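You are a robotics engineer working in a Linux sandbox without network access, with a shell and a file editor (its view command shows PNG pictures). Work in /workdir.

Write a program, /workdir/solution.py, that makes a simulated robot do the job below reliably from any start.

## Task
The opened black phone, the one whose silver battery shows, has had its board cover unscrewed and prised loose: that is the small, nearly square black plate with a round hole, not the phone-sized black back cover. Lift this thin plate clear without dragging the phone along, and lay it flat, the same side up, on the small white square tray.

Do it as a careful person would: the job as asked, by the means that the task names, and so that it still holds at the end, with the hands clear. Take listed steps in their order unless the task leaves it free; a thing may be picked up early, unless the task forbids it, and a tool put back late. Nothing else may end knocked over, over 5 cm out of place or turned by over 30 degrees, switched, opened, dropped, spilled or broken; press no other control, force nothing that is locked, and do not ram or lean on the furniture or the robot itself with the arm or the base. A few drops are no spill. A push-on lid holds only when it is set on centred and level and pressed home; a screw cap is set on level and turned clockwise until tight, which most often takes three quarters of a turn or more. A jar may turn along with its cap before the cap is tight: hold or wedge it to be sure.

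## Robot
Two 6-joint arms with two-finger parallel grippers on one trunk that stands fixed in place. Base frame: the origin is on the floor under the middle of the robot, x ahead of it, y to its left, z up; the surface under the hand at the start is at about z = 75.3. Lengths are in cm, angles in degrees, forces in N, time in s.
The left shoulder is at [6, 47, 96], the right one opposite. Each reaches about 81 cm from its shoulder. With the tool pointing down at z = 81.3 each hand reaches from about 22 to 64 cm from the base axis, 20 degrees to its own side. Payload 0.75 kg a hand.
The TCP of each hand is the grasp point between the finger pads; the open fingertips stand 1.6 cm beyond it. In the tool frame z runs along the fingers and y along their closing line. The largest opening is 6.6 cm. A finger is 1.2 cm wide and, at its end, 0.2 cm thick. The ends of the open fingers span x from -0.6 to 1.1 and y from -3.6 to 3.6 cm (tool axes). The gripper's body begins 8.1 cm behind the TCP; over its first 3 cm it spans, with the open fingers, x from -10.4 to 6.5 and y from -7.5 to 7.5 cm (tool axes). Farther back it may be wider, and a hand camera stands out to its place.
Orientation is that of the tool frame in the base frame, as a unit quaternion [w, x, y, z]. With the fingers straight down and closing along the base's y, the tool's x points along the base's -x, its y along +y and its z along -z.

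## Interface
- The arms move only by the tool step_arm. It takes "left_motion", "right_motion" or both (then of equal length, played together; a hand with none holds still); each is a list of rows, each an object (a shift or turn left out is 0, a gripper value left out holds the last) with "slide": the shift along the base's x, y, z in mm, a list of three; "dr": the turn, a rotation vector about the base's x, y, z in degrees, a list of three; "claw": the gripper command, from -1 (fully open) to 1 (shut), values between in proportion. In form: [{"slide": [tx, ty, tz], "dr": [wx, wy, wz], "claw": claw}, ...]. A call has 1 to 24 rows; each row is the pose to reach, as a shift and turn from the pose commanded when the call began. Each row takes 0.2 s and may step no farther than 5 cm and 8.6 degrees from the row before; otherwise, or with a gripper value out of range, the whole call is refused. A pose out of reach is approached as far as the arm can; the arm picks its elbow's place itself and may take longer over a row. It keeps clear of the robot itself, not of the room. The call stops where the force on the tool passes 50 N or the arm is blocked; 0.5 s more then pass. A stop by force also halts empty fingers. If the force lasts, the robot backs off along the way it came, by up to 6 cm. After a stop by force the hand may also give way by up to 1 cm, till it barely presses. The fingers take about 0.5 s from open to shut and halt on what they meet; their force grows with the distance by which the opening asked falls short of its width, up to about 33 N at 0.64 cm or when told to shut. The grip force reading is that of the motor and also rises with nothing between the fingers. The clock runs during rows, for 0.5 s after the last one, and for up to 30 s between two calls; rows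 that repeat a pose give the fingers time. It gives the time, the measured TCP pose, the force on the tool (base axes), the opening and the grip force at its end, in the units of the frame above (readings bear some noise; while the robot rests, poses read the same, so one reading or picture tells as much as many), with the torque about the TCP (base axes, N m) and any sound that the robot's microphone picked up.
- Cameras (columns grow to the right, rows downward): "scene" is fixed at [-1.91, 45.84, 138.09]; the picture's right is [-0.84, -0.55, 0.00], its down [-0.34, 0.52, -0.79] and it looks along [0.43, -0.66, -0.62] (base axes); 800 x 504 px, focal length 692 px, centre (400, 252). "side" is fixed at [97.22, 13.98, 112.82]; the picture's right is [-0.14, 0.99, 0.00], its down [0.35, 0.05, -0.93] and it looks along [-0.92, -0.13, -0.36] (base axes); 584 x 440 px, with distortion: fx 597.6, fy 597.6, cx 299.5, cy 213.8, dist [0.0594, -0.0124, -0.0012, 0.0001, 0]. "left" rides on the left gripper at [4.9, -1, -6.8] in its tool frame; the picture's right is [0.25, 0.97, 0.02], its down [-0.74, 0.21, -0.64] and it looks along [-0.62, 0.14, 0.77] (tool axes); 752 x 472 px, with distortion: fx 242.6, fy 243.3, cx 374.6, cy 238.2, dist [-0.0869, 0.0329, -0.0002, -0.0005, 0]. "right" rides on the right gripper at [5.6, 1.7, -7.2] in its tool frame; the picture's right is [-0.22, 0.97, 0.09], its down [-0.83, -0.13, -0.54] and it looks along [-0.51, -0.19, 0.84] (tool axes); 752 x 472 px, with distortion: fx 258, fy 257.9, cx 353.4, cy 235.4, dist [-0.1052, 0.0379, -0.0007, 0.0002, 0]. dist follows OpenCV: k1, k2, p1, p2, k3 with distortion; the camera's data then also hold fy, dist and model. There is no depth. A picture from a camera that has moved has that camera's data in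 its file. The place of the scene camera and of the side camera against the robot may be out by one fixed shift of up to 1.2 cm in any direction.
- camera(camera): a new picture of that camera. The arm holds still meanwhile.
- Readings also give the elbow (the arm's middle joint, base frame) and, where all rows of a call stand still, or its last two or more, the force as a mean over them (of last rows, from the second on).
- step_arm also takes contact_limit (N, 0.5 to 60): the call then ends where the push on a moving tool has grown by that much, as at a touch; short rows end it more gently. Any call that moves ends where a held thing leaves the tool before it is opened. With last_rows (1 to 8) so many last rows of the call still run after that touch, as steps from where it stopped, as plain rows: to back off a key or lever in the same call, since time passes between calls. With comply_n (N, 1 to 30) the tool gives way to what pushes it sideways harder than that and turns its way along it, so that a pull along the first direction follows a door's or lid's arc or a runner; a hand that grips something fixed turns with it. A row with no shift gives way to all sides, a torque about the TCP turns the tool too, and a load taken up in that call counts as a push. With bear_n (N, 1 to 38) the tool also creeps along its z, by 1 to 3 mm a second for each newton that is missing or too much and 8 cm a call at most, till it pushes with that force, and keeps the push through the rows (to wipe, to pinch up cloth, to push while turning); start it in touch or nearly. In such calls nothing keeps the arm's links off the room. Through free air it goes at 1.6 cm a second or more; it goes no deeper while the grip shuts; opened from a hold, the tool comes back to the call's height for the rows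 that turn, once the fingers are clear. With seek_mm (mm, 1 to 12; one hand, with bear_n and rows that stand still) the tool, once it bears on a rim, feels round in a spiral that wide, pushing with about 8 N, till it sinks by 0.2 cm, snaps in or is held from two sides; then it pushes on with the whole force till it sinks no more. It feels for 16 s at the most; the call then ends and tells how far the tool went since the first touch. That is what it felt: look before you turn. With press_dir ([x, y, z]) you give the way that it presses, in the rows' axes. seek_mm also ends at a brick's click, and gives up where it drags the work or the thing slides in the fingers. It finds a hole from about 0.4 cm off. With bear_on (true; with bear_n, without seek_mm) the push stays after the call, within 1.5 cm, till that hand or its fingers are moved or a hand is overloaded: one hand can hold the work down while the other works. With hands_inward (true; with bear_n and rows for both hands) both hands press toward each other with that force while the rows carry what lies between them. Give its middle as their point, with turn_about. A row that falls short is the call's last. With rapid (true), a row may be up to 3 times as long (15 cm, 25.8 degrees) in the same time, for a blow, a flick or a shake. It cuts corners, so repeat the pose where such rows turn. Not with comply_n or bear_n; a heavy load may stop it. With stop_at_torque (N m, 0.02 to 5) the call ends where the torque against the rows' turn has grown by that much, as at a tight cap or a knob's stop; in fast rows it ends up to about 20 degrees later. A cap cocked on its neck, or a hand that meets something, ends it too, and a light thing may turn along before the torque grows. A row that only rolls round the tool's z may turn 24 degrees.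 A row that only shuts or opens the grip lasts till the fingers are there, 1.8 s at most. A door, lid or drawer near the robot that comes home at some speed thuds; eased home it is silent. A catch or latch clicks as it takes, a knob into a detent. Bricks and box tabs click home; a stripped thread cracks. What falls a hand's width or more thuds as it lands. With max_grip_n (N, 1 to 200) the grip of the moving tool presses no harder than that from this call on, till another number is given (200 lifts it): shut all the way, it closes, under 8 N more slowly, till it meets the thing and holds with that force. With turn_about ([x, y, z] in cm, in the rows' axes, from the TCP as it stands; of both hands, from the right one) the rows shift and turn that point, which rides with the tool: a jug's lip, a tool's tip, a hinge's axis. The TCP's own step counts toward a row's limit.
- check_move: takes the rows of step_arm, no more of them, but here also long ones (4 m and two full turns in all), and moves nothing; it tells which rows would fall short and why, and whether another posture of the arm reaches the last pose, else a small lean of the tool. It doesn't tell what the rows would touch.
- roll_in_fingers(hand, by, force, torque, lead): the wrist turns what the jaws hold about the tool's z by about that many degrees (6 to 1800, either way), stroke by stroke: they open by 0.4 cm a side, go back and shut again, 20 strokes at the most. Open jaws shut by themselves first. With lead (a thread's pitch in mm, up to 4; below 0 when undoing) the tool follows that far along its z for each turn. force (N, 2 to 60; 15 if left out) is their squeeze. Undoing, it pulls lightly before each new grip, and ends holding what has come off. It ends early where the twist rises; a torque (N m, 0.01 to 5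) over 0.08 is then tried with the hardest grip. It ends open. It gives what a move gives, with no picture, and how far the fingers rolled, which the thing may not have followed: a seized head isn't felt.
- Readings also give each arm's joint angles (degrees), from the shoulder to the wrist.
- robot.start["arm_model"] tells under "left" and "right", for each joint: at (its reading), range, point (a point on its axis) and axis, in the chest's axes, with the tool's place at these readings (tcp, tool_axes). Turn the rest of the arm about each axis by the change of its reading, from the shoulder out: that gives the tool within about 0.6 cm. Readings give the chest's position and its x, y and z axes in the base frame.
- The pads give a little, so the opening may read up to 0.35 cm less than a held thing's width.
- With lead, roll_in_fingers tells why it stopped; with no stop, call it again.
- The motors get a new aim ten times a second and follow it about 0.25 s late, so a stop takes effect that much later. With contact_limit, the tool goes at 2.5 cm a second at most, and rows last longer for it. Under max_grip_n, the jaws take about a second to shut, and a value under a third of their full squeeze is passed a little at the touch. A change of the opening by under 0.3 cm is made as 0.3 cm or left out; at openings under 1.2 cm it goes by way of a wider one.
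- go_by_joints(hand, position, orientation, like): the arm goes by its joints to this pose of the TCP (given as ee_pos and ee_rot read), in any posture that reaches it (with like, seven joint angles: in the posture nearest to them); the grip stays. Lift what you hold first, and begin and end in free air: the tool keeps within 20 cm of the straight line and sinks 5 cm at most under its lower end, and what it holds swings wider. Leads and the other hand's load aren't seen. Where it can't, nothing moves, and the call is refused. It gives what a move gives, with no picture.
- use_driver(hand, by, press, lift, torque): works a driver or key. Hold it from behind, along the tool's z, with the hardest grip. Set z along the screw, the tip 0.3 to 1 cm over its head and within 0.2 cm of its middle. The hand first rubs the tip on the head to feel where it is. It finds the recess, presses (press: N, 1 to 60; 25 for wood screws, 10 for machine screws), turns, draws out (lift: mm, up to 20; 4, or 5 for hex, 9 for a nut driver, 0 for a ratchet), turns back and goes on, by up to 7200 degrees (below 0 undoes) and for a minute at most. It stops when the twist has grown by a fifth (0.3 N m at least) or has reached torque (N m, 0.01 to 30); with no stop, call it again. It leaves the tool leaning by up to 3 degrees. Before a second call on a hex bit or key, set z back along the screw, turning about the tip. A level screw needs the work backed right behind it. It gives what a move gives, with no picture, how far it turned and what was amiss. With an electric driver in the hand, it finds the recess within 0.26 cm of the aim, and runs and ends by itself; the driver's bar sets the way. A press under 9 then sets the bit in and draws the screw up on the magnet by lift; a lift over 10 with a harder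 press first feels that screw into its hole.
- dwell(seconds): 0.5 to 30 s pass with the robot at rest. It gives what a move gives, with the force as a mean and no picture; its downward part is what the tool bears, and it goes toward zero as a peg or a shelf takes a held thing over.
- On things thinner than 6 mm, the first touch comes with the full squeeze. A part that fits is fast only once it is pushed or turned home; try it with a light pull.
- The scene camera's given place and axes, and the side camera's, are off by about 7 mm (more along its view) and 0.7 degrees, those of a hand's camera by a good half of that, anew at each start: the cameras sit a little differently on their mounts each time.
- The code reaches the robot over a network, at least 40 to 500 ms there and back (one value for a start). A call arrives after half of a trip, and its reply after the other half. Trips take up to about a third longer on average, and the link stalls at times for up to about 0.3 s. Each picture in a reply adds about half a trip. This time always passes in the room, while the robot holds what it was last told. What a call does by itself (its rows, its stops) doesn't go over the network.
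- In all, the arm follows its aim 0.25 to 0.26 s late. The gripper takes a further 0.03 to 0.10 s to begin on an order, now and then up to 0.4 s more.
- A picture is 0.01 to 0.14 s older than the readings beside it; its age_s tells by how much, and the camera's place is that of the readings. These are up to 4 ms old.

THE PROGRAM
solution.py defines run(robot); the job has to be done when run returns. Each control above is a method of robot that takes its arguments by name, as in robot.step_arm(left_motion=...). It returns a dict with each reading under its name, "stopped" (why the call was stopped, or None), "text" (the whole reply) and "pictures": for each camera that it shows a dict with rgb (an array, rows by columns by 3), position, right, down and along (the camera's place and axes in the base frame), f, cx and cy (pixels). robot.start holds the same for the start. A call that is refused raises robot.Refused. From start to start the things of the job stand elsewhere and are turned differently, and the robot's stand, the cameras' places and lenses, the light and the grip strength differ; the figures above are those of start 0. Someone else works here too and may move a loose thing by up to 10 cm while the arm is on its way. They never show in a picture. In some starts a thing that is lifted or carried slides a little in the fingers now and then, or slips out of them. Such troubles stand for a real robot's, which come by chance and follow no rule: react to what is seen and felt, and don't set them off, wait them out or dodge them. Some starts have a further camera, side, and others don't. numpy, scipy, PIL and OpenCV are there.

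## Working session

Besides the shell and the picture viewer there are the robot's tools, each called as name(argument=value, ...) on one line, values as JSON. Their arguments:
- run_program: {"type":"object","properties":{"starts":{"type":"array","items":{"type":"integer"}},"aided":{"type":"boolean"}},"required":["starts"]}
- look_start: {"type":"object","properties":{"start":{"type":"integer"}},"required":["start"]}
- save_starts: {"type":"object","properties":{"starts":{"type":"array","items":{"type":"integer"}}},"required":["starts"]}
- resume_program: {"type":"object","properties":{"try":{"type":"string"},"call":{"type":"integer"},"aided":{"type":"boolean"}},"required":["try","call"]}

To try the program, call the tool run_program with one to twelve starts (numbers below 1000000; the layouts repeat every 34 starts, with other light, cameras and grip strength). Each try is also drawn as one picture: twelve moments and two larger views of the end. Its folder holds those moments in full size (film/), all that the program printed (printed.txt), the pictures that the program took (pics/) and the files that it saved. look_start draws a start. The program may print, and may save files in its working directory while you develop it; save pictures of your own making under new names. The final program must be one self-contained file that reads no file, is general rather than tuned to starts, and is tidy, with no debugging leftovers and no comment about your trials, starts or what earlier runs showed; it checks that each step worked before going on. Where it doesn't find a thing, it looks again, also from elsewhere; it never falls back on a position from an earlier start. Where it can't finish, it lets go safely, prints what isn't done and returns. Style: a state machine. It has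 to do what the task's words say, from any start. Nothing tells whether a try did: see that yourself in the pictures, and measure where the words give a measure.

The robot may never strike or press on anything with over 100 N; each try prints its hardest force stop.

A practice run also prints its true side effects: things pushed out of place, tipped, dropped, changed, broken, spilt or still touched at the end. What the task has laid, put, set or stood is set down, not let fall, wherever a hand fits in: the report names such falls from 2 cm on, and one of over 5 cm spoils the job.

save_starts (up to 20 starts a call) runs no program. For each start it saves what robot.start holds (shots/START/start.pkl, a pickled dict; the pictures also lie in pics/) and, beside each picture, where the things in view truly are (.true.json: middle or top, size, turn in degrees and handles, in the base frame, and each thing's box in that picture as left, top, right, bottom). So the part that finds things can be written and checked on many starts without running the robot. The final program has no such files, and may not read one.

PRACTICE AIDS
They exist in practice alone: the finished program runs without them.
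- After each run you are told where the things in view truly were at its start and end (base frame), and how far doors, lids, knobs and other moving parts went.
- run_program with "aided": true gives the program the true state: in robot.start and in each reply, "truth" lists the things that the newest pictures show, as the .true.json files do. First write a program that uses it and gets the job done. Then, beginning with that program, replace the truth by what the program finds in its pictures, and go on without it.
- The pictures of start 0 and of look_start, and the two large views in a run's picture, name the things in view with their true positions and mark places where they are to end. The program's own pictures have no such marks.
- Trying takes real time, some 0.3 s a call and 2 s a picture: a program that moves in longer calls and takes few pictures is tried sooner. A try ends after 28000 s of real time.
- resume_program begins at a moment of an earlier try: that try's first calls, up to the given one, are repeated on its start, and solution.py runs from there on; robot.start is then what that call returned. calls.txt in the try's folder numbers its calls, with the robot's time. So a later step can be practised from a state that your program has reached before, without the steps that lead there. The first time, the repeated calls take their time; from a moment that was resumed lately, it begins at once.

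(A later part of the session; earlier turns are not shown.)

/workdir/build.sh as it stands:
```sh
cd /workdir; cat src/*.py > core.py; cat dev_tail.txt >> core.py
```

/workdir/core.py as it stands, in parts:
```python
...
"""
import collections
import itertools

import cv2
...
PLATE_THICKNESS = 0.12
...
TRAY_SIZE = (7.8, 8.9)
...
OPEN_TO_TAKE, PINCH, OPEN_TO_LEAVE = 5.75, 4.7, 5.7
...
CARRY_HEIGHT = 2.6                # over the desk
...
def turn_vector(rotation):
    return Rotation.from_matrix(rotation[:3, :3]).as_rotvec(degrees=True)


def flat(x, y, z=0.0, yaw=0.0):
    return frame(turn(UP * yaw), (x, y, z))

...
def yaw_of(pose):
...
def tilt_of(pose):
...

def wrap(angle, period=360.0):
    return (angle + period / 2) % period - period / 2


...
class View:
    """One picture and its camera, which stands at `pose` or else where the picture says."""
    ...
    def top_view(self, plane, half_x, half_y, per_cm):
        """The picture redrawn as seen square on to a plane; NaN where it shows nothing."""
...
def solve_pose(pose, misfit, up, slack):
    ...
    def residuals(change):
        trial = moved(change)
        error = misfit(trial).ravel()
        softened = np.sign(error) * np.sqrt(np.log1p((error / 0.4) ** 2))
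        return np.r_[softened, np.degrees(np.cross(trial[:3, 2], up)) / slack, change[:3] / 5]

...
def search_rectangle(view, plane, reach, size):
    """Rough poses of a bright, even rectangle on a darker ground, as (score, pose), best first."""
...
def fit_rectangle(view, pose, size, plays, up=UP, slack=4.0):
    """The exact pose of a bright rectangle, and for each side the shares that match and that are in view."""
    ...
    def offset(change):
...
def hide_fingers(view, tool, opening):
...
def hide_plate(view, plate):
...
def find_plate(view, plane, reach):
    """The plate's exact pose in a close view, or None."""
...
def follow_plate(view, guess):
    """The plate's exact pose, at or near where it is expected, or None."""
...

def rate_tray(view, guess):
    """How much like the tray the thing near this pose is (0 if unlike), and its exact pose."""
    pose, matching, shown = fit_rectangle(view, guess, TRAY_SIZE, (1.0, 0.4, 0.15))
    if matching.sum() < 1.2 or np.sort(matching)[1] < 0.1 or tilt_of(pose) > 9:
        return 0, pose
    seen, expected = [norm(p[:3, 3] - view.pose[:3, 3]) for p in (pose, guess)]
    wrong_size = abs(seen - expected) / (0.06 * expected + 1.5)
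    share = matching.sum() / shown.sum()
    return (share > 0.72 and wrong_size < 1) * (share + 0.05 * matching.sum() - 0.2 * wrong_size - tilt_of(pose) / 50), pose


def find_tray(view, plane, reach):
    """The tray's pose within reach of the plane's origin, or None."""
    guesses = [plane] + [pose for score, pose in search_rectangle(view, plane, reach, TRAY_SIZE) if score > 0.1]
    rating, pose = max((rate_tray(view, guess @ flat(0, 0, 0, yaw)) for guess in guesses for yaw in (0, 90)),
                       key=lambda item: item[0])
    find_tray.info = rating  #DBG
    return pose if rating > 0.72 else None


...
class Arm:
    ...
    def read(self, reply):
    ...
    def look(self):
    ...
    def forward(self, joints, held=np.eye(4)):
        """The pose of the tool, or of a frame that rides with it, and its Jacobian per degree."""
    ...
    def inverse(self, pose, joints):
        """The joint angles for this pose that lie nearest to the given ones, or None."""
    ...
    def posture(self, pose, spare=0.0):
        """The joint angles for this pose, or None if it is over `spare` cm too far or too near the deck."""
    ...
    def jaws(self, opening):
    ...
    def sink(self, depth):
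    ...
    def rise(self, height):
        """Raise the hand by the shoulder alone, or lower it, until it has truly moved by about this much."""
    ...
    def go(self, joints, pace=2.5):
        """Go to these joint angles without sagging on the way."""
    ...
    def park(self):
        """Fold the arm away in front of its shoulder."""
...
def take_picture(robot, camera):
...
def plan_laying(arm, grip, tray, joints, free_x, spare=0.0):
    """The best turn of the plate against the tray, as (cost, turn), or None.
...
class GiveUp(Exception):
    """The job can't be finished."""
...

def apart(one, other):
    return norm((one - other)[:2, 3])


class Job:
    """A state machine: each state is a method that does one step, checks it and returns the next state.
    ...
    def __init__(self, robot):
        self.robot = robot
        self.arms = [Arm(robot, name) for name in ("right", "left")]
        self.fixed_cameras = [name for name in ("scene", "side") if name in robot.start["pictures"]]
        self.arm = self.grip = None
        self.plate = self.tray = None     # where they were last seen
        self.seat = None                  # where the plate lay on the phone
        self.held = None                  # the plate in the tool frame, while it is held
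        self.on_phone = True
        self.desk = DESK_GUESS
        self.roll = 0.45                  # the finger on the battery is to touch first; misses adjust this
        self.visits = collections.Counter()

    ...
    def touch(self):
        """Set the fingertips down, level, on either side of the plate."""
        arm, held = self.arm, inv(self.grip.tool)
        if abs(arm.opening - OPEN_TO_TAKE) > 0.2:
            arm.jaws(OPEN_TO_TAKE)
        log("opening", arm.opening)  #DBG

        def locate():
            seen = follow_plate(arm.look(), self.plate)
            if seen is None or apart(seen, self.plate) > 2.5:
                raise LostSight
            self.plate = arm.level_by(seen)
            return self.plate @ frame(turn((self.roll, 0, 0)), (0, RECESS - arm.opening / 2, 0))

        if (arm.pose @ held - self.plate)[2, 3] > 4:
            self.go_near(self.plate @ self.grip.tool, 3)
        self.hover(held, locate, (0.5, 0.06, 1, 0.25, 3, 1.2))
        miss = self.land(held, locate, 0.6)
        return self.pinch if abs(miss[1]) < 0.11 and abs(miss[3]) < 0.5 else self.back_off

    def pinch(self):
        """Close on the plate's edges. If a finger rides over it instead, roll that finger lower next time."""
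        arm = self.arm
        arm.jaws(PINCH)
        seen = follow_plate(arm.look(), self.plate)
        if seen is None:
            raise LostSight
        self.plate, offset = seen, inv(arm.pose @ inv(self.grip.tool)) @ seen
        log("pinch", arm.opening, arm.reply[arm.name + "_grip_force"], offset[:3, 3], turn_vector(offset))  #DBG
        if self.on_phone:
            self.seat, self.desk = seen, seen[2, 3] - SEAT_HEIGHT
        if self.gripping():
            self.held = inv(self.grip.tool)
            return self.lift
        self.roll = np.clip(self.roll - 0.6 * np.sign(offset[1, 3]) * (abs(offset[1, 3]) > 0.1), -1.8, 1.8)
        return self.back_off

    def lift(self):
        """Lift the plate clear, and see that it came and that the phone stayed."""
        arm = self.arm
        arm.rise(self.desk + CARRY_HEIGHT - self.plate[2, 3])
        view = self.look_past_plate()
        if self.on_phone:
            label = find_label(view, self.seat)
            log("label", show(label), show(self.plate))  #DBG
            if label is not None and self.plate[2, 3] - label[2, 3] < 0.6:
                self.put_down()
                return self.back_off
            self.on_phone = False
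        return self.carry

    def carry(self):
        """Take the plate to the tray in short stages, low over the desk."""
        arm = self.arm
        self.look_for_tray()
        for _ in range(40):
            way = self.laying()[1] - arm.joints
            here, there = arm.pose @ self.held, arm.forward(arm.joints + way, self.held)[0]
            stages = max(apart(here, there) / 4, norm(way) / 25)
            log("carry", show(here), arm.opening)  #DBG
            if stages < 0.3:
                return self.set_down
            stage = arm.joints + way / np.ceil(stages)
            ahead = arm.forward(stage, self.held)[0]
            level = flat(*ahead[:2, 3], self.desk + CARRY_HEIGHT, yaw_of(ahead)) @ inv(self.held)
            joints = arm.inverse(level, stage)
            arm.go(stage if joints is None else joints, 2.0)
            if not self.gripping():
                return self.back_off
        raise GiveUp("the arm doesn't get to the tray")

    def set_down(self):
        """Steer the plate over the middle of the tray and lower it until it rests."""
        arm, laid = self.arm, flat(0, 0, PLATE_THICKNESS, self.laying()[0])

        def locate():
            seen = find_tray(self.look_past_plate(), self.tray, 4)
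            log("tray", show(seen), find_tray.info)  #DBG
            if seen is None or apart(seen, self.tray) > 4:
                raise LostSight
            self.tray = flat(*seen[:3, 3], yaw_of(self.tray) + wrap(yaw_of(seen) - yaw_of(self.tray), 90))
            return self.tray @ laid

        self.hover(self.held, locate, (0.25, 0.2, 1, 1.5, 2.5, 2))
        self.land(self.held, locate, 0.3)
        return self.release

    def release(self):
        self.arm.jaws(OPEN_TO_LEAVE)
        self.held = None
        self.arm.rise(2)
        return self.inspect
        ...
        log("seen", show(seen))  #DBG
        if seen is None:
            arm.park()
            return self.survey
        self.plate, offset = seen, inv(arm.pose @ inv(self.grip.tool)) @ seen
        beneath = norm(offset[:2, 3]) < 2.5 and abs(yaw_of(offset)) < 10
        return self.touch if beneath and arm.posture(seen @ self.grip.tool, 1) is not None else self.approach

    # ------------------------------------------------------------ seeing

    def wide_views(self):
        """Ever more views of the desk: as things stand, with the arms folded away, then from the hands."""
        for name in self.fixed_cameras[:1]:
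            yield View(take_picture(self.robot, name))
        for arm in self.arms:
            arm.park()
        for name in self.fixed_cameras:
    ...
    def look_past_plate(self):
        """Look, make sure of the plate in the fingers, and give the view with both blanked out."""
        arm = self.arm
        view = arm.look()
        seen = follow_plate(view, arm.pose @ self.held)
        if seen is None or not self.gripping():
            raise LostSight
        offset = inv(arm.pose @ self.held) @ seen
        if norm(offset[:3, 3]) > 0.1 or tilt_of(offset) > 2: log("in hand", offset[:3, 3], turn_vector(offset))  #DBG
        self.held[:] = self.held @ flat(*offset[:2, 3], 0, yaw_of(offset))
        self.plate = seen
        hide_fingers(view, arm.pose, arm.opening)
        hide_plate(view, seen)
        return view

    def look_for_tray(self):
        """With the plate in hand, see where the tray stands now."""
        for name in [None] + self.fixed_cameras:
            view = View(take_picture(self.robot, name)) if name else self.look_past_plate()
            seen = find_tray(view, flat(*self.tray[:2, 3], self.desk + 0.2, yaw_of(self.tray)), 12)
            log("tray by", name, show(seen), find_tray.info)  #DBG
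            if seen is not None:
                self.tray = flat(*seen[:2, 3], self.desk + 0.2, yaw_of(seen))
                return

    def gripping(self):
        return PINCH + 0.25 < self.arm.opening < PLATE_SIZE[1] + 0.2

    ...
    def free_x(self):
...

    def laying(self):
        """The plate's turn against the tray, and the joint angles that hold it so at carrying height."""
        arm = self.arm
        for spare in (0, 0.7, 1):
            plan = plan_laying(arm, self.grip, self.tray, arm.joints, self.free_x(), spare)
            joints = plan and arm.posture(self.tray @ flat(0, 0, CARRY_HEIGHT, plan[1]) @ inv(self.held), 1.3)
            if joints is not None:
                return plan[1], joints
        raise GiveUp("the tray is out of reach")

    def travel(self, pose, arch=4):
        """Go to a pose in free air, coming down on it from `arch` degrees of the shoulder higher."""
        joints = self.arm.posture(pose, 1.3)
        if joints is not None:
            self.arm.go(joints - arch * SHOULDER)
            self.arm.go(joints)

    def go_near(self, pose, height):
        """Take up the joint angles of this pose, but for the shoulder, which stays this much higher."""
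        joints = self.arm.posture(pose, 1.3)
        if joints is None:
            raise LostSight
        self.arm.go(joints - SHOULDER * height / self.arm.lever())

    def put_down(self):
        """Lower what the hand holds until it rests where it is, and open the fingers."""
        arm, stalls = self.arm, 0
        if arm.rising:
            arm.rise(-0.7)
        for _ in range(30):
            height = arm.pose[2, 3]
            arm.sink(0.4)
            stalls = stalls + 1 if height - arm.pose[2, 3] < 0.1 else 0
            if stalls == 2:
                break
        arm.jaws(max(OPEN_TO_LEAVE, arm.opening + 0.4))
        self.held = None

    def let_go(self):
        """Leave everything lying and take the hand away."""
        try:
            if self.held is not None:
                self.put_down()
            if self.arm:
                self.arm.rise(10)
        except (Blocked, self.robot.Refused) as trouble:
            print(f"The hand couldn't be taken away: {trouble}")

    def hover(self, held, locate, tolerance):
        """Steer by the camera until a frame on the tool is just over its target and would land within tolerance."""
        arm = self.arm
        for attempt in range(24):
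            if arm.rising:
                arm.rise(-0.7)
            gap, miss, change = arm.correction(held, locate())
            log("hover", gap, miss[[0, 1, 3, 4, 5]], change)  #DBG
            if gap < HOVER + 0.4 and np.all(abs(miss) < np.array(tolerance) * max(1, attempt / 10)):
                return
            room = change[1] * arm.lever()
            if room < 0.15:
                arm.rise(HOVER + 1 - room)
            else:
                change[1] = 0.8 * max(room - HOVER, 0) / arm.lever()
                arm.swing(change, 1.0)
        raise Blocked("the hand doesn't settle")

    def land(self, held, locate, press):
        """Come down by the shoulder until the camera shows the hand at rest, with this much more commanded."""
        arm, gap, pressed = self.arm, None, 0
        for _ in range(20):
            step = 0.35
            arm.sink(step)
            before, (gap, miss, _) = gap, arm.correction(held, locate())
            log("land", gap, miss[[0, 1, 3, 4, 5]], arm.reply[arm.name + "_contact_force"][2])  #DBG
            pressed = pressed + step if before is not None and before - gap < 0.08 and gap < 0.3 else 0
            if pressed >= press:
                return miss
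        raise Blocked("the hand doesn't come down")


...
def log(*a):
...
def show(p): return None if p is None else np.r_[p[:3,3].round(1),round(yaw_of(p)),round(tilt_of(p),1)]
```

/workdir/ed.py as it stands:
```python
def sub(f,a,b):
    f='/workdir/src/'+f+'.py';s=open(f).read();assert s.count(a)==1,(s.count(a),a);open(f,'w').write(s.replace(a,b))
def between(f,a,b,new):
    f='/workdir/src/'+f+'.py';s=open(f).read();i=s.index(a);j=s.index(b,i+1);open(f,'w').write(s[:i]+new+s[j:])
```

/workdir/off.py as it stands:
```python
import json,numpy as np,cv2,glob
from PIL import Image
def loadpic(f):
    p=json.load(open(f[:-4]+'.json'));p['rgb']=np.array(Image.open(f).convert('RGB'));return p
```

```bash
cd /workdir && cat > /tmp/e1.py <<'EOF'
from ed import *
between('c_find','def rate_tray','    find_tray.info','''def rate_tray(view, guess, last):
    """How much like the tray the thing near the guess is (0 if unlike), and its exact pose.

    Three of its sides must show, or two that meet if it stands about where it was last seen.
    """
    pose, matching, shown = fit_rectangle(view, guess, TRAY_SIZE, (1.0, 0.4, 0.15))
    sides = (matching > 0.1).reshape(2, 2).sum(1)
    unmoved = apart(pose, last) < 2.5 and abs(wrap(yaw_of(pose) - yaw_of(last), 180)) < 8
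    seen, expected = [norm(p[:3, 3] - view.pose[:3, 3]) for p in (pose, guess)]
    wrong_size = abs(seen - expected) / (0.06 * expected + 1.5)
    share = matching.sum() / shown.sum()
    if (sides.min() == 0 or sides.sum() + unmoved < 3 or matching.sum() < 1.2 - 0.3 * unmoved
            or share < 0.72 or wrong_size > 1 or tilt_of(pose) > 9):
        return 0, pose
    return share + 0.05 * (matching.sum() + unmoved) - 0.2 * wrong_size - tilt_of(pose) / 50, pose


def find_tray(view, plane, reach):
    """The tray's pose within reach of the plane's origin, or None."""
    guesses = [plane] + [pose for score, pose in search_rectangle(view, plane, reach, TRAY_SIZE) if score > 0.1]
    rating, pose = max((rate_tray(view, guess @ flat(0, 0, 0, yaw), plane) for guess in guesses for yaw in (0, 90)),
                       key=lambda item: item[0])
''')
sub('f_job','''def apart(one, other):
    return norm((one - other)[:2, 3])


''','')
sub('b_vision','''def wrap(angle''','''def apart(one, other):
    return norm((one - other)[:2, 3])


def wrap(angle''')
sub('b_vision','change[:3] / 5]','change[:3] / (5, 5, 1)]')

between('f_job','    def carry(self)','    # ------------------------------------------------------------ seeing','''    def carry(self):
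        """Take the plate to the tray in short stages, low over the desk, with a look after each."""
        self.look_for_tray(self.fixed_cameras)
        for _ in range(40):
            plan = self.laying()
            if plan is None:
                self.put_down()
                return self.back_off
            self.laid, joints = plan
            if not self.advance(joints):
                return self.set_down
            self.look_for_tray()
        raise GiveUp("the arm doesn't get to the tray")

    def set_down(self):
        """Steer the plate over the middle of the tray and lower it until it rests."""
        def locate():
            seen = find_tray(self.look_past_plate(), self.tray, 4)
            log("tray", show(seen), find_tray.info)  #DBG
            if seen is None or apart(seen, self.tray) > 4 or abs(wrap(yaw_of(inv(self.tray) @ seen), 180)) > 15:
                raise LostSight
            self.tray = flat(*seen[:3, 3], yaw_of(self.tray) + wrap(yaw_of(inv(self.tray) @ seen), 180))
            return self.tray @ self.laid

        self.hover(self.held, locate, (0.25, 0.2, 1, 1.5, 2.5, 2))
        self.land(self.held, locate, 0.3, 0.6)
        return self.release

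    def release(self):
        """Open the fingers a little and draw them up out of the tray."""
        self.arm.jaws(OPEN_TO_LEAVE)
        self.held = None
        self.arm.rise(2)
        return self.inspect

    def inspect(self):
        """See from above that the plate lies flat on the tray, and take the hand away."""
        arm = self.arm
        self.travel(flat(0, 0, 5) @ arm.pose, 0)
        view = arm.look()
        plate = follow_plate(view, self.plate)
        if plate is None:
            arm.park()
            return self.survey
        hide_fingers(view, arm.pose, arm.opening)
        hide_plate(view, plate)
        tray, self.plate = find_tray(view, self.tray, 14), plate
        if tray is None:
            arm.park()
            return self.survey
        self.tray = tray
        log("final", (inv(tray) @ plate)[:3, 3], turn_vector(inv(tray) @ plate))  #DBG
        if apart(plate, tray) > 1 or tilt_of(inv(tray) @ plate) > 5:
            return self.approach
        arm.rise(8)
        return None

    def back_off(self):
        """After a miss, a slip, a stop or a loss of sight: get clear, and go on from what the hand then holds."""
        arm = self.arm
        if arm is None:
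            return self.survey
        if self.held is not None and self.gripping():
            arm.rise(max(self.desk + CARRY_HEIGHT - (arm.pose @ self.held)[2, 3], 0.4))
            for _ in range(2):
                self.advance(self.lifted)
            return self.carry
        self.held = None
        arm.jaws(OPEN_TO_TAKE)
        arm.rise(max(self.desk + 4.2 - arm.pose[2, 3], 1))
        seen = find_plate(arm.look(), flat(*arm.pose[:2, 3], self.desk + 0.5), 18)
        log("seen", show(seen))  #DBG
        if seen is None:
            arm.park()
            return self.survey
        self.plate, offset = seen, inv(arm.pose @ inv(self.grip.tool)) @ seen
        if apart(seen, self.tray) < 1.5:
            return self.inspect
        beneath = norm(offset[:2, 3]) < 2.5 and abs(yaw_of(offset)) < 10
        return self.touch if beneath and self.laying() and arm.posture(seen @ self.grip.tool, 1) is not None \\
            else self.approach

''')
between('f_job','    def look_for_tray','    def gripping','''    def look_for_tray(self, other_cameras=()):
        """With the plate in hand, see where the tray stands now, if any of the cameras shows it."""
        for name in (None, *other_cameras):
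            view = View(take_picture(self.robot, name)) if name else self.look_past_plate()
            seen = find_tray(view, flat(*self.tray[:2, 3], self.desk + 0.2, yaw_of(self.tray)), 14)
            log("tray by", name, show(seen), find_tray.info)  #DBG
            if seen is not None:
                self.tray = flat(*seen[:2, 3], self.desk + 0.2, yaw_of(seen))
                return

''')
between('f_job','    def laying(self)','    def travel','''    def laying(self):
        """The plate's pose on the tray, in the tray's frame, and the joint angles that hold it above, or None."""
        arm = self.arm
        for spare in (0, 0.7, 1):
            plan = plan_laying(arm, self.grip, self.tray, arm.joints, self.free_x(), spare)
            joints = plan and arm.posture(self.tray @ flat(0, 0, CARRY_HEIGHT, plan[1]) @ self.grip.tool, 1.3)
            if joints is not None:
                return flat(0, 0, PLATE_THICKNESS, plan[1]), joints
        return None

    def advance(self, goal):
        """Carry the plate one stage toward these joint angles, level and low. False if it is there already."""
        arm = self.arm
        here, there = arm.pose @ self.held, arm.forward(goal, self.held)[0]
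        stages = max(apart(here, there) / 4, norm(goal - arm.joints) / 25)
        log("carry", show(here), arm.opening)  #DBG
        if stages < 0.3:
            return False
        stage = arm.joints + (goal - arm.joints) / np.ceil(stages)
        ahead = arm.forward(stage, self.held)[0]
        level = arm.inverse(flat(*ahead[:2, 3], self.desk + CARRY_HEIGHT, yaw_of(ahead)) @ inv(self.held), stage)
        arm.go(stage if level is None else level, 2.0)
        return True

''')
sub('f_job','''        view = self.look_past_plate()
        if self.on_phone:''','''        view, self.lifted = self.look_past_plate(), arm.joints
        if self.on_phone:''')
sub('f_job','''            self.held = inv(self.grip.tool)
            return self.lift''','''            self.held, self.lifted = inv(self.grip.tool), arm.joints
            return self.lift''')
sub('f_job','''        view, self.lifted = self.look_past_plate(), arm.joints
''','''        view = self.look_past_plate()
''')
s=open('src/f_job.py').read().replace('self.lifted','self.taken_at');open('src/f_job.py','w').write(s)
sub('f_job','''        self.on_phone = True
''','''        self.taken_at = None              # the joint angles at which it was last pinched
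        self.laid = None                  # how it is to lie, in the tray's frame
        self.on_phone = True
''')
sub('f_job','def land(self, held, locate, press):','def land(self, held, locate, press, near):')
sub('f_job','and gap < 0.3 else','and gap < near else')
sub('f_job','self.land(held, locate, 0.6)','self.land(held, locate, 0.6, 0.3)')
sub('f_job','''        if norm(offset[:3, 3]) > 0.1 or tilt_of(offset) > 2: log("in hand", offset[:3, 3], turn_vector(offset))  #DBG
''','''        log("in hand", (self.grip.tool @ inv(arm.pose) @ seen)[:3, 3], turn_vector(self.grip.tool @ inv(arm.pose) @ seen), arm.opening, arm.reply["clock"])  #DBG
''')
between('f_job','    def put_down','    def hover','''    def put_down(self):
        """Lower what the hand holds until it rests where it is, and open the fingers."""
        arm, stalls = self.arm, 0
        with contextlib.suppress(Blocked):
            if arm.rising:
                arm.rise(-0.7)
            for _ in range(30):
                height = arm.pose[2, 3]
                arm.sink(0.4)
                stalls = stalls + 1 if height - arm.pose[2, 3] < 0.15 else 0
                if stalls == 2:
                    break
        self.held = None
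        arm.jaws(max(OPEN_TO_LEAVE, arm.opening + 0.4))

    def let_go(self):
        """Leave everything lying and take the hand away."""
        if self.held is not None:
            with contextlib.suppress(Blocked, self.robot.Refused):
                self.put_down()
        for _ in range(3 if self.arm else 0):
            with contextlib.suppress(Blocked, self.robot.Refused):
                self.arm.rise(10)
                break

''')
sub('a_head','import collections\n','import collections\nimport contextlib\n')
EOF
PYTHONPATH=. python3 /tmp/e1.py && sh build.sh && cp core.py solution.py && python3 -c "import core"
cat > lg.py <<'EOF'
import sys,glob,re
mode=sys.argv[2] if len(sys.argv)>2 else ''
for d in sorted(glob.glob(f'/workdir/runs/{sys.argv[1]}'+('' if '_' in sys.argv[1] else '*'))):
    try: L=open(d+'/log.txt').read().strip().split('\n')
    except FileNotFoundError: L=[]
    print('#',d.split('/')[-1]);n=0
    if mode=='h':
        for l in L:
            if l.startswith(('in hand','pinch','trouble','grip','== set')): print(l[:70])
        continue
    if mode=='s':
        o=[]
        for l in L:
            w=l.split()
            if w[0]=='==': o.append(w[1][:3])
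            elif w[0]=='grip': o.append(f'({w[1][0]}{w[2]},{w[3]})')
            elif w[0]=='trouble': o.append('!SLIP' if 'held thing' in l else '!'+l[8:60])
            elif w[0]=='pinch': o.append(w[1])
            elif w[0]=='final': o.append(l[6:])
        print(' '.join(o)[:700], [l for l in L if l.startswith('==')][-1].split()[-1] if L else '', open(d+'/printed.txt').read()[-200:].strip()[:(5 if 'Done:' in open(d+'/printed.txt').read() else 200)])
        continue
    L=[l for l in L if not l.startswith(('tray [','in hand','tray by None')) and not (l.startswith('==') and 'back' not in l and not mode)]
    for i,l in enumerate(L[:400]):
        k=l.split()[0];n+=1
        if k in('hover','land','carry') and i+1<len(L) and L[i+1].split()[0]==k: continue
        print((f'{n}x ' if n>1 else '')+l[:110]);n=0
    print(open(d+'/printed.txt').read()[-300:])
EOF
```

```text
(no output)
```

run_program(starts=[3,17,7,1], aided=true)

```text
start 3: the program ran to its end; ended at 114 s after 71 calls; force stops 0; side effects: none; picture: runs/011_start3/film.png
truly, at the start (base frame, cm): board cover middle [41.3, 9.3, 76.6], turned 84.0 degrees; battery tray middle [36.1, -12.7, 75.9], turned 113.0 degrees; open phone middle [45.5, 8.4, 76.1], turned 84.0 degrees; phone battery middle [46.7, 8.2, 76.3], turned 84.0 degrees; phone middle [56.0, -41.4, 79.8], turned -168.0 degrees; phone middle [57.1, -41.2, 79.9], turned -168.0 degrees; phone middle [58.0, -40.7, 79.8], turned -168.0 degrees; phone middle [59.0, -40.6, 79.9], turned -168.0 degrees; phone frame middle [59.9, -40.1, 79.8], turned -168.0 degrees; speaker cover middle [52.0, 7.7, 76.4], turned 84.0 degrees; phone middle [60.9, -39.3, 79.5], turned -168.0 degrees; phone middle [61.6,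 -38.3, 79.3], turned -168.0 degrees; phone middle [62.5, -38.6, 79.9], turned -168.0 degrees; phone middle [64.3, -36.5, 79.8], turned -168.0 degrees; phone middle [63.7, -38.4, 79.8], turned -168.0 degrees; wrist strap middle [64.4, -14.4, 76.7], its own corners [[71.5, -16.4, 76.6], [71.7, -14.4, 76.6], [71.7, -14.4, 76.4], [71.5, -16.4, 76.4]], 54% lying open
truly, at the end (base frame, cm): board cover middle [36.5, -12.3, 76.1], turned 113.0 degrees; battery tray middle [36.2, -12.5, 75.9], turned 113.0 degrees; open phone middle [45.4, 8.4, 76.1], turned 84.0 degrees; phone battery middle [46.6, 8.3, 76.3], turned 84.0 degrees; speaker cover middle [51.9, 7.8, 76.4], turned 84.0 degrees; bottle cap middle [56.8, 56.5, 89.4], turned 68.0 degrees; wrist strap middle [65.7, -12.4, 76.5], its own corners [[71.7, -15.7, 76.1], [72.5, -13.7, 76.1], [72.4, -13.7, 76.0], [71.7, -15.7, 76.0]], 61% lying open; distilled water bottle middle [56.8, 56.5, 82.7], turned 68.0 degrees; back cover middle [68.8, -2.9, 76.3], turned -147.0 degrees; screw dish middle [61.6, 11.3, 76.5], turned 100.0 degrees; phone middle [56.0, -41.4, 79.8], turned -168.0 degrees; swabs drawer middle [39.8, 79.2, 88.0], slid to -0.0 (shut 0.0, open 9.0); phone middle [57.1, -41.2, 79.9], turned -168.0 degrees; phone middle [58.0, -40.7, 79.8], turned -168.0 degrees; phone middle [59.0, -40.6, 79.9], turned -168.0 degrees; phone middle [61.6, -38.3, 79.3], turned -168.0 degrees
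truly, parts that move: key tag turns from -85 (shut) to 85 (open) degrees: -0.3 at the start, -0.3 to -0.3 on the way, -0.3 at the end; swabs drawer slides from 0 (shut) to 90 (open) mm: -0 at the start, -0 to -0 on the way, -0 at the end; swivel cap turns from 0 (shut) to 360 (open) degrees: 0 at the start, 0 to 0 on the way, 0 at the end; cameras drawer slides from 0 (shut) to 90 (open) mm: 0 at the start, 0 to 0 on the way, 0 at the end; batteries drawer slides from 0 (shut) to 90 (open) mm: 0 at the start, 0 to 0 on the way, 0 at the end; chain link turns from -85 (shut) to 85 (open) degrees: 0.1 at the start, 0.1 to 0.1 on the way, 0.1 at the end; chain link turns from -85 (shut) to 85 (open) degrees: 0 at the start, 0 to 0 on the way, 0 at the end; chain link turns from -85 (shut) to 85 (open) degrees: 0.1 at the start, 0.1 to 0.1 on the way, 0.1 at the end
Done: the board cover lies flat on the tray.

start 17: the program ran to its end; ended at 262 s after 172 calls; force stops 0; side effects: none; picture: runs/011_start17/film.png
truly, at the start (base frame, cm): board cover middle [34.0, 14.0, 76.5], turned 91.0 degrees; battery tray middle [39.5, -16.2, 75.8], turned -169.0 degrees; phone middle [52.3, -26.6, 79.7], turned 141.0 degrees; phone middle [53.2, -27.1, 79.8], turned 141.0 degrees; phone middle [54.3, -27.0, 79.8], turned 141.0 degrees; phone middle [55.2, -27.4, 79.8], turned 141.0 degrees; phone frame middle [56.2, -27.5, 79.8], turned 141.0 degrees; phone middle [57.5, -27.3, 79.4], turned 141.0 degrees; phone middle [59.2, -27.5, 79.9], turned 141.0 degrees; phone middle [58.6, -26.8, 79.3], turned 141.0 degrees; phone screen middle [59.8, -27.5, 79.8], turned 139.0 degrees; phone middle [60.4, -28.0, 79.7], turned 141.0 degrees; phone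 middle [61.8, -26.7, 79.8], turned 141.0 degrees; open phone middle [38.4, 13.5, 76.0], turned 91.0 degrees; phone battery middle [39.6, 13.6, 76.3], turned 91.0 degrees; phone middle [62.6, -28.2, 79.8], turned 141.0 degrees
truly, at the end (base frame, cm): board cover middle [39.6, -16.3, 76.1], turned -170.0 degrees; battery tray middle [39.5, -16.4, 75.8], turned -169.0 degrees; phone middle [52.3, -26.6, 79.7], turned 141.0 degrees; phone middle [53.2, -27.1, 79.8], turned 141.0 degrees; phone middle [54.3, -27.0, 79.8], turned 141.0 degrees; phone middle [55.2, -27.4, 79.8], turned 141.0 degrees; phone frame middle [56.2, -27.5, 79.8], turned 141.0 degrees; phone middle [57.5, -27.3, 79.4], turned 141.0 degrees; phone middle [58.6, -26.8, 79.3], turned 141.0 degrees; wrist strap middle [59.9, -6.9, 76.6], its own corners [[67.1, -8.0, 76.5], [67.1, -6.0, 76.5], [67.1, -6.0, 76.3], [67.1, -8.0, 76.3]], 54% lying open; phone middle [59.2, -27.5, 79.9], turned 141.0 degrees; phone screen middle [59.8, -27.5, 79.8], turned 139.0 degrees; phone middle [60.4, -28.0, 79.7], turned 141.0 degrees; wrist strap middle [60.9, -4.7, 76.4], its own corners [[67.2, -7.3, 76.0], [67.7, -5.2, 76.0], [67.7, -5.2, 75.9], [67.2, -7.3, 75.9]], 61% lying open; phone middle [61.8, -26.7, 79.8], turned 141.0 degrees; key tag middle [61.8, -7.5, 75.9], turned to -0.3 degrees (shut -85.0, open 85.0)
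truly, parts that move: key tag turns from -85 (shut) to 85 (open) degrees: -0.3 at the start, -0.3 to -0.3 on the way, -0.3 at the end; batteries drawer slides from 0 (shut) to 90 (open) mm: 0 at the start, 0 to 0 on the way, 0 at the end
Done: the board cover lies flat on the tray.

start 7: the program ran to its end; ended at 365 s after 256 calls; force stops 0; side effects: board cover tipped; battery tray tipped; battery tray was pushed out of place; battery tray is still touched; board cover doesn't lie flat; picture: runs/011_start7/film.png
truly, at the start (base frame, cm): board cover middle [33.7, 16.8, 76.0], turned 96.0 degrees; battery tray middle [46.3, -16.2, 75.4], turned 159.0 degrees; open phone middle [38.0, 16.7, 75.5], turned 96.0 degrees; phone battery middle [39.2, 16.9, 75.8], turned 96.0 degrees; speaker cover middle [44.4, 17.5, 75.9], turned 96.0 degrees; screw dish middle [51.2, 17.4, 76.0], turned 63.0 degrees; phone middle [56.0, -21.0, 79.2], turned 155.0 degrees; phone middle [57.0, -21.4, 79.3], turned 155.0 degrees; phone middle [58.0, -21.2, 79.3], turned 155.0 degrees; phone middle [58.9, -21.5, 79.3], turned 155.0 degrees; phone frame middle [59.9, -21.5, 79.4], turned 155.0 degrees; back cover middle [63.2, 10.6, 75.7], turned -135.0 degrees; wrist strap middle [61.3, -1.6, 76.1], its own corners [[68.6, -2.0, 76.0], [68.4, 0.0, 76.0], [68.4, 0.0, 75.9], [68.6, -2.0, 75.9]], 54% lying open; wrist strap middle [62.1, 0.7, 76.0], its own corners [[68.7, -1.3, 75.6], [69.0, 0.8, 75.6], [69.0, 0.8, 75.4], [68.7, -1.3, 75.4]], 61% lying open; phone middle [61.1, -21.2, 78.9], turned 155.0 degrees; phone middle [62.2, -20.7, 78.8], turned 155.0 degrees
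truly, at the end (base frame, cm): board cover middle [27.9, -47.0, 113.1], turned 177.0 degrees; battery tray middle [28.0, -47.1, 113.3], turned -92.0 degrees; bottle cap middle [45.1, 66.3, 88.8], turned 96.0 degrees; distilled water bottle middle [45.1, 66.3, 82.2], turned 96.0 degrees; blue cross screwdriver middle [60.8, 44.5, 75.9], turned -174.0 degrees; blue star screwdriver middle [61.9, 48.3, 75.9], turned 179.0 degrees; orange screwdriver middle [60.4, 39.2, 75.9], turned -159.0 degrees; phone battery middle [39.1, 16.9, 75.8], turned 97.0 degrees; open phone middle [37.9, 16.7, 75.5], turned 97.0 degrees; batteries drawer middle [29.1, 86.0, 87.5], slid to 0.0 (shut 0.0, open 9.0); speaker cover middle [44.3, 17.5, 75.9], turned 97.0 degrees; long brush middle [63.3, 35.2, 75.9], turned 15.0 degrees; swivel cap middle [66.8, 45.1, 75.9], turned to -0.0 degrees (shut 0.0, open 360.0); swabs drawer middle [17.6, 84.8, 87.5], slid to 0.0 (shut 0.0, open 9.0); bath lid middle [49.1, 84.5, 85.7], turned to -0.0 degrees (shut 0.0, open 100.0)
truly, parts that move: key tag turns from -85 (shut) to 85 (open) degrees: -0.3 at the start, -0.3 to -0.3 on the way, -0.3 at the end; swivel cap turns from 0 (shut) to 360 (open) degrees: 0 at the start, 0 to 0 on the way, -0 at the end; chain link turns from -85 (shut) to 85 (open) degrees: -0 at the start, -0 to -0 on the way, -0 at the end; chain link turns from -85 (shut) to 85 (open) degrees: 0.1 at the start, 0.1 to 0.1 on the way, 0.1 at the end; chain link turns from -85 (shut) to 85 (open) degrees: 0 at the start, 0 to 0 on the way, 0 at the end; chain link turns from -85 (shut) to 85 (open) degrees: 0.1 at the start, 0.1 to 0.1 on the way, 0.1 at the end; chain link turns from -85 (shut) to 85 (open) degrees: -0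 at the start, -0 to -0 on the way, -0 at the end; batteries drawer slides from 0 (shut) to 90 (open) mm: 0 at the start, 0 to 0 on the way, 0 at the end
Not done: the board cover isn't known to lie on the tray; no camera shows the tray.

start 1: the program ran to its end; ended at 178 s after 150 calls; force stops 0; side effects: none; picture: runs/011_start1/film.png
truly, at the start (base frame, cm): board cover middle [30.3, 14.5, 76.0], turned 97.0 degrees; battery tray middle [30.2, -4.0, 75.4], turned -21.0 degrees; screw dish middle [44.3, 23.8, 76.0], turned 58.0 degrees; speaker cover middle [41.1, 15.3, 75.9], turned 97.0 degrees; phone battery middle [35.8, 14.7, 75.8], turned 97.0 degrees; open phone middle [34.6, 14.5, 75.5], turned 97.0 degrees; orange screwdriver middle [53.4, 37.6, 75.9], turned -169.0 degrees; long brush middle [59.3, 34.3, 75.9], turned 7.0 degrees; back cover middle [59.9, 8.7, 75.7], turned -134.0 degrees; wrist strap middle [58.2, -3.5, 76.1], its own corners [[65.5, -3.9, 76.0], [65.3, -1.9, 76.0], [65.3, -1.9, 75.9], [65.5, -3.9, 75.9]], 54% lying open; wrist strap middle [59.0, -1.2, 76.0], its own corners [[65.5, -3.2, 75.6], [65.8, -1.1, 75.6], [65.8, -1.1, 75.4], [65.5, -3.2, 75.4]], 61% lying open; blue star screwdriver middle [59.1, 42.4, 75.9], turned -161.0 degrees; phone middle [58.6, -17.5, 79.3], turned 107.0 degrees; key tag middle [60.2, -4.0, 75.5], turned to -0.3 degrees (shut -85.0, open 85.0); phone middle [59.2, -18.4, 79.4], turned 107.0 degrees; blue cross screwdriver middle [57.4, 47.1, 75.9], turned -175.0 degrees
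truly, at the end (base frame, cm): board cover middle [30.2, -4.7, 75.5], turned 69.0 degrees; battery tray middle [30.2, -4.0, 75.4], turned -21.0 degrees; open phone middle [34.6, 14.5, 75.5], turned 97.0 degrees; phone battery middle [35.8, 14.6, 75.8], turned 97.0 degrees; speaker cover middle [41.0, 15.3, 75.9], turned 97.0 degrees; phone middle [57.3, -16.0, 79.3], turned 107.0 degrees; wrist strap middle [58.2, -3.5, 76.1], its own corners [[65.5, -3.9, 76.0], [65.3, -1.9, 76.0], [65.3, -1.9, 75.9], [65.5, -3.9, 75.9]], 54% lying open; wrist strap middle [59.0, -1.2, 76.0], its own corners [[65.5, -3.2, 75.6], [65.8, -1.1, 75.6], [65.8, -1.1, 75.4], [65.5, -3.2, 75.4]], 61% lying open; phone middle [59.2, -18.4, 79.4], turned 107.0 degrees; key tag middle [60.2, -4.0, 75.5], turned to -0.3 degrees (shut -85.0, open 85.0); phone frame middle [59.9, -19.1, 79.5], turned 107.0 degrees; phone middle [62.3, -20.9, 79.4], turned 106.0 degrees; back cover middle [59.9, 8.7, 75.7], turned -134.0 degrees; screw dish middle [44.3, 23.8, 76.0], turned 58.0 degrees; phone middle [63.0, -22.0, 79.3], turned 107.0 degrees; tool pot middle [61.3, -47.9, 79.3], turned 93.0 degrees
truly, parts that move: key tag turns from -85 (shut) to 85 (open) degrees: -0.3 at the start, -0.3 to -0.3 on the way, -0.3 at the end; swivel cap turns from 0 (shut) to 360 (open) degrees: 0 at the start, 0 to 0 on the way, 0 at the end
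Done: the board cover lies flat on the tray.
```

```bash
cd /workdir && python3 lg.py 011 s; python3 lg.py 011_start7 | head -c 4000; python3 lg.py 011_start17 h | head -c 2500;  python3 lg.py 011_start3 h | head -c 1500
```

```text
# 011_start1
sur app (l0,0) (l0,0) tou bac tou bac tou pin 5.21 lif car !SLIP bac tou pin 5.21 lif car set !SLIP bac ins [-0.26 0.55 0.36] [1.54 0.54 -90.12] 169.70 Done:
# 011_start17
sur app (r0,22) (r0,26) tou pin 5.20 lif car !LostSight() bac tou pin 5.20 lif car set !LostSight() bac !SLIP bac ins [0.78 1.13 0.31] [-0.7 -0.2 88.89] app (r0,0) (r0,0) tou pin 5.20 lif car set rel ins [0.13 0.11 0.47] [-0.42 -0.89 179.82] 250.30 Done:
# 011_start3
sur app (r0,22) (r0,26) tou pin 5.19 lif car set rel ins [0.1 -0.33 0.37] [-1.19 0.18 -0.18] 103.20 Done:
# 011_start7
sur app (r0,36) (r0,36) tou pin 5.21 lif car set !LostSight() bac car set !LostSight() bac car set !LostSight() bac car set !LostSight() bac car set !LostSight() bac car set !LostSight() bac car set rel ins sur 291.40 Not done: the board cover isn't known to lie on the tray; no camera shows the tray.
# 011_start7
survey [34. 16.3 75.8 95. 0.] [46.2 -16.8 74.8 159. 0.7] 0.98
grip right 0 36
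fingers [-0.18 -0.16 -0.07 0.15 0.17 -0.26] [1. 1.]
seen [33.9 17.1 75.9 98. 3.8]
grip right 0 36
opening 5.78
5x hover 0.59 [0.06 -0.02 0.12 0.37 -0.13] [0.01 0.69 -0.47 -0.23 0.3 0.43]
4x land -0.01 [-0.03 0.02 -0.13 0.53 0.02] 8.50
pinch 5.21 8.60 [0.09 0.03 0.03] [-0.39 0.94 0.6]
label [39.4 17.4 75.8 98. 0.6] [34. 17.8 77.9 98. 1.3]
tray by scene [46.2 -16.8 74.8 159. 0.7] 1.04
13x carry [46.1 -16.2 77.9 72. 0.5] 5.21
tray None 0
trouble LostSight()
== back_off 81.20
6x carry [46.2 -16.2 77.7 71. 0.] 5.21
hover 1.93 [0.64 -0.49 -2.06 -2.2 -0.07] [0.52 2.8 -0.48 3.92 -1.83 -4.34]
tray None 0
trouble LostSight()
== back_off 113.40
6x carry [46.2 -16.2 78. 71. 0.4] 5.21
tray None 0
trouble LostSight()
== back_off 141.20
6x carry [46. -16. 77.8 72. 0.1] 5.21
tray None 0
trouble LostSight()
== back_off 169.20
6x carry [46.1 -16.2 77.9 71. 0.3] 5.21
tray None 0
trouble LostSight()
== back_off 197.10
6x carry [46.1 -16.3 77.9 72. 0.1] 5.21
tray None 0
trouble LostSight()
== back_off 225.30
6x carry [46.1 -16.2 77.8 72. 0.2] 5.21
3x hover 0.66 [-0.06 0.05 0.13 -0.68 0.31] [-0.19 0.76 0.16 0.91 0.43 -1.23]
3x land 0.09 [-0.08 0.08 0.11 -0.63 0.23] 11.40
survey None None 0
survey None None 0
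survey None None 0
survey [49.6 1.8 75.5 -60. 0.] None 0
survey [49.6 1.8 75.5 -60. 0.] None 0
survey [49.6 1.8 75.5 -60. 0.] None 0
survey [49.6 1.8 75.5 -60. 0.] None 0
survey [49.6 1.8 75.5 -60. 0.] None 0
survey [49.6 1.8 75.5 -60. 0.] None 0
Not done: the board cover isn't known to lie on the tray; no camera shows the tray.

# 011_start17
grip right 0 22
grip right 0 26
pinch 5.20 8.20 [0.1 0.03 0.04] [-0.41 0.19 0.2]
in hand [0.1 0.03 0.06] [-0.24 -0.13 0.18] 5.20 64.20
in hand [0.1 0.03 0.06] [-0.22 -0.12 0.18] 5.20 64.20
in hand [0.11 0.03 0.06] [-0.52 0.21 0.22] 5.20 68.90
in hand [0.1 0.03 0.06] [-0.14 -0.34 0.22] 5.20 72.40
in hand [0.1 0.03 0.05] [-0.02 -0.4 0.18] 5.20 75.70
trouble LostSight()
pinch 5.20 8.20 [-0. 0.02 0.03] [-0.52 0.41 0.07]
in hand [-0. 0.02 0.03] [-0.11 0.05 0.] 5.20 114.30
in hand [-0. 0.02 0.03] [-0.12 0.06 0.01] 5.20 114.30
in hand [-0. 0.02 0.03] [-0.11 0.01 -0.02] 5.20 118.00
in hand [-0.01 0.02 0.03] [-0.09 0.09 0.] 5.20 121.30
in hand [-0.01 0.02 0.02] [-0.1 -0.06 -0.01] 5.20 124.90
in hand [-0.01 0.02 0.02] [-0.23 -0.13 0.] 5.20 128.40
in hand [-0.01 0.02 0.02] [-0.2 -0.24 0.01] 5.20 131.90
in hand [-0. 0.02 0.03] [-0.69 -0.1 0.08] 5.20 135.40
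== set_down 135.40
in hand [-0. 0.02 0.03] [-0.7 0.05 0.08] 5.20 142.40
trouble LostSight()
trouble Blocked('stopped in row 6 (right hand): the held thing left th
grip right 0 0
grip right 0 0
pinch 5.20 9.30 [-0.14 0.02 0.3] [-0.23 0.03 -0.14]
in hand [-0.19 0.01 0.2] [0.52 1.2 -0.61] 5.20 201.70
in hand [-0.19 0.01 0.2] [0.52 1.2 -0.61] 5.20 201.70
in hand [-0.15 0.02 0.27] [-0.02 0.57 -0.32] 5.20 209.00
in hand [-0.19 0.01 0.21] [0.2 1.17 -0.4] 5.20 213.40
in hand [-0.17 0.01 0.23] [0.15 0.94 -0.39] 5.20 217.60
in hand [-0.16 0.02 0.25] [-0.13 0.49 -0.2] 5.20 222.00
== set_down 222.00
in hand [-0.17 0.02 0.25] [-0.15 0.56 -0.19] 5.20 229.10
in hand [-0.16 0.02 0.25] [-0.19 0.62 -0.2] 5.20 231.90
in hand [-0.16 0.02 0.25] [-0.16 0.61 -0.19] 5.20 234.00
in hand [-0.16 0.02 0.25] [-0.12 0.81 -0.19] 5.20 236.20
in hand [-0.16 0.02 0.26] [-0.19 2.01 -0.18] 5.20 238.40
in hand [-0.17 0.02 0.26] [-0.18 2.44 -0.17] 5.20 240.40
# 011_start3
grip right 0 22
grip right 0 26
pinch 5.19 7.80 [0.06 0.02 0.03] [-0.56 0.26 -0.5]
in hand [0.06 0.02 0.03] [-0.15 -0. -0.48] 5.19 51.70
in hand [0.06 0.02 0.03] [-0.19 0.01 -0.48] 5.19 51.70
in hand [0.06 0.02 0.03] [-0.52 0.2 -0.42] 5.19 56.70
in hand [0.06 0.02 0.03] [-0.2 -0.11 -0.48] 5.19 60.20
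in hand [0.06 0.02 0.03] [0.05 -0.08 -0.5] 5.19 63.80
in hand [0.06 0.02 0.03] [0.1 -0.05 -0.5] 5.19 67.30
in hand [0.06 0.02 0.03] [-0.21 -0.58 -0.5] 5.19 70.70
in hand [0.06 0.02 0.02] [-0.33 -0.7 -0.48] 5.19 74.00
in hand [0.06 0.02 0.01] [-0.84 0.14 -0.48] 5.19 76.80
in hand [0.05 0.02 -0.05] [-0.62 1.93 -0.5] 5.19 79.80
== set_down 79.80
in hand [0.05 0.02 -0.05] [-0.57 1.59 -0.55] 5.19 86.50
in hand [0.06 0.02 0.01] [-0.7 0.14 -0.47] 5.19 88.90
in hand [0.06 0.02 0.01] [-0.47 -0.13 -0.49] 5.19 91.00
in hand [0.06 0.02 0.04] [-0.35 0.94 -0.34] 5.23 92.90
in hand [0.06 0.02 0.07] [-0.16 1.29 -0.23] 5.23 94.80
```

View /workdir/runs/011_start7/film.png

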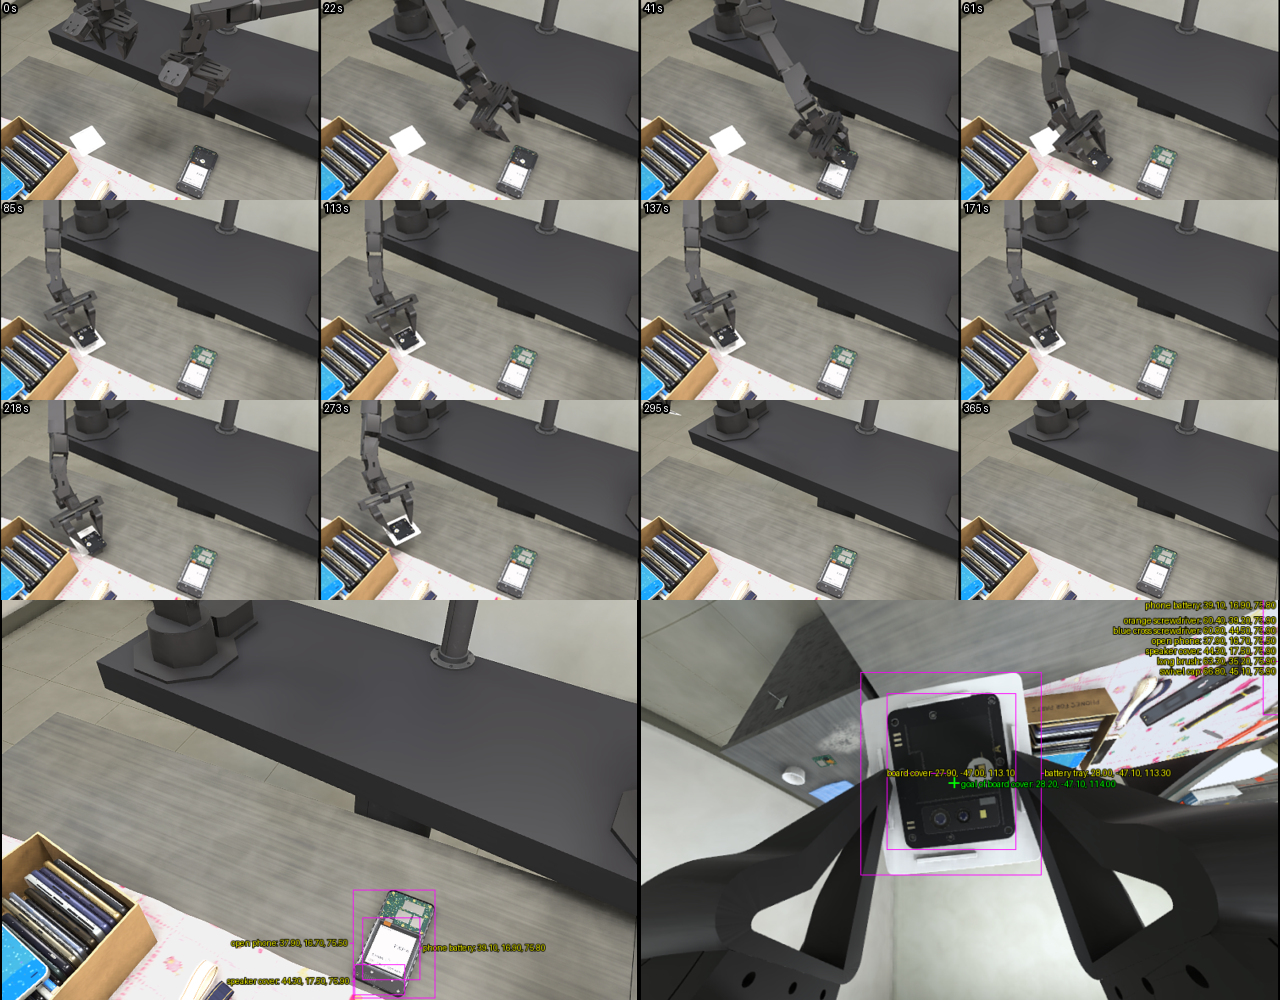

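```bash
cd /workdir && cat > t7.py <<'EOF'
import sys,glob,cv2,numpy as np
from core import *
from off import loadpic
ims=[]
for run,tr in (('011_start7',(46.3,-16.2,75.4,159)),('011_start17',(39.5,-16.2,75.8,11)),('011_start1',(30.2,-4,75.4,-21))):
    best=[]
    for f in sorted(glob.glob(f'runs/{run}/pics/*_[rl]*.png'))[::2]:
        v=View(loadpic(f))
        if norm(v.pose[:3,3]-tr[:3])>20: continue
        p=find_tray(v,flat(*tr),5)
        if p is not None: best.append((find_tray.info,f,p))
    best.sort(key=lambda b:-b[0]);print([(round(b[0],2),b[1][-14:]) for b in best[:4]])
    for b in best[:1]:
        v=View(loadpic(b[1]));t=np.nan_to_num(v.top_view(b[2],4.6,5,50))[::-1];t=np.uint8(255*(t/255)**2.5)
        t=cv2.cvtColor(t,cv2.COLOR_GRAY2BGR)
        for k in range(-4,5):
            cv2.line(t,(230+50*k,245),(230+50*k,255),(0,0,255));cv2.line(t,(225,250+50*k),(235,250+50*k),(0,0,255))
        ims.append(t)
cv2.imwrite('v/r.png',np.hstack(ims))
EOF
python3 t7.py
```

```text
[(np.float64(1.0), '/116_right.png'), (np.float64(0.93), '/088_right.png'), (np.float64(0.92), '/168_right.png'), (np.float64(0.9), '/062_right.png')]
[(np.float64(1.06), '/103_right.png')]
[(np.float64(1.19), 's/172_left.png')]
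```

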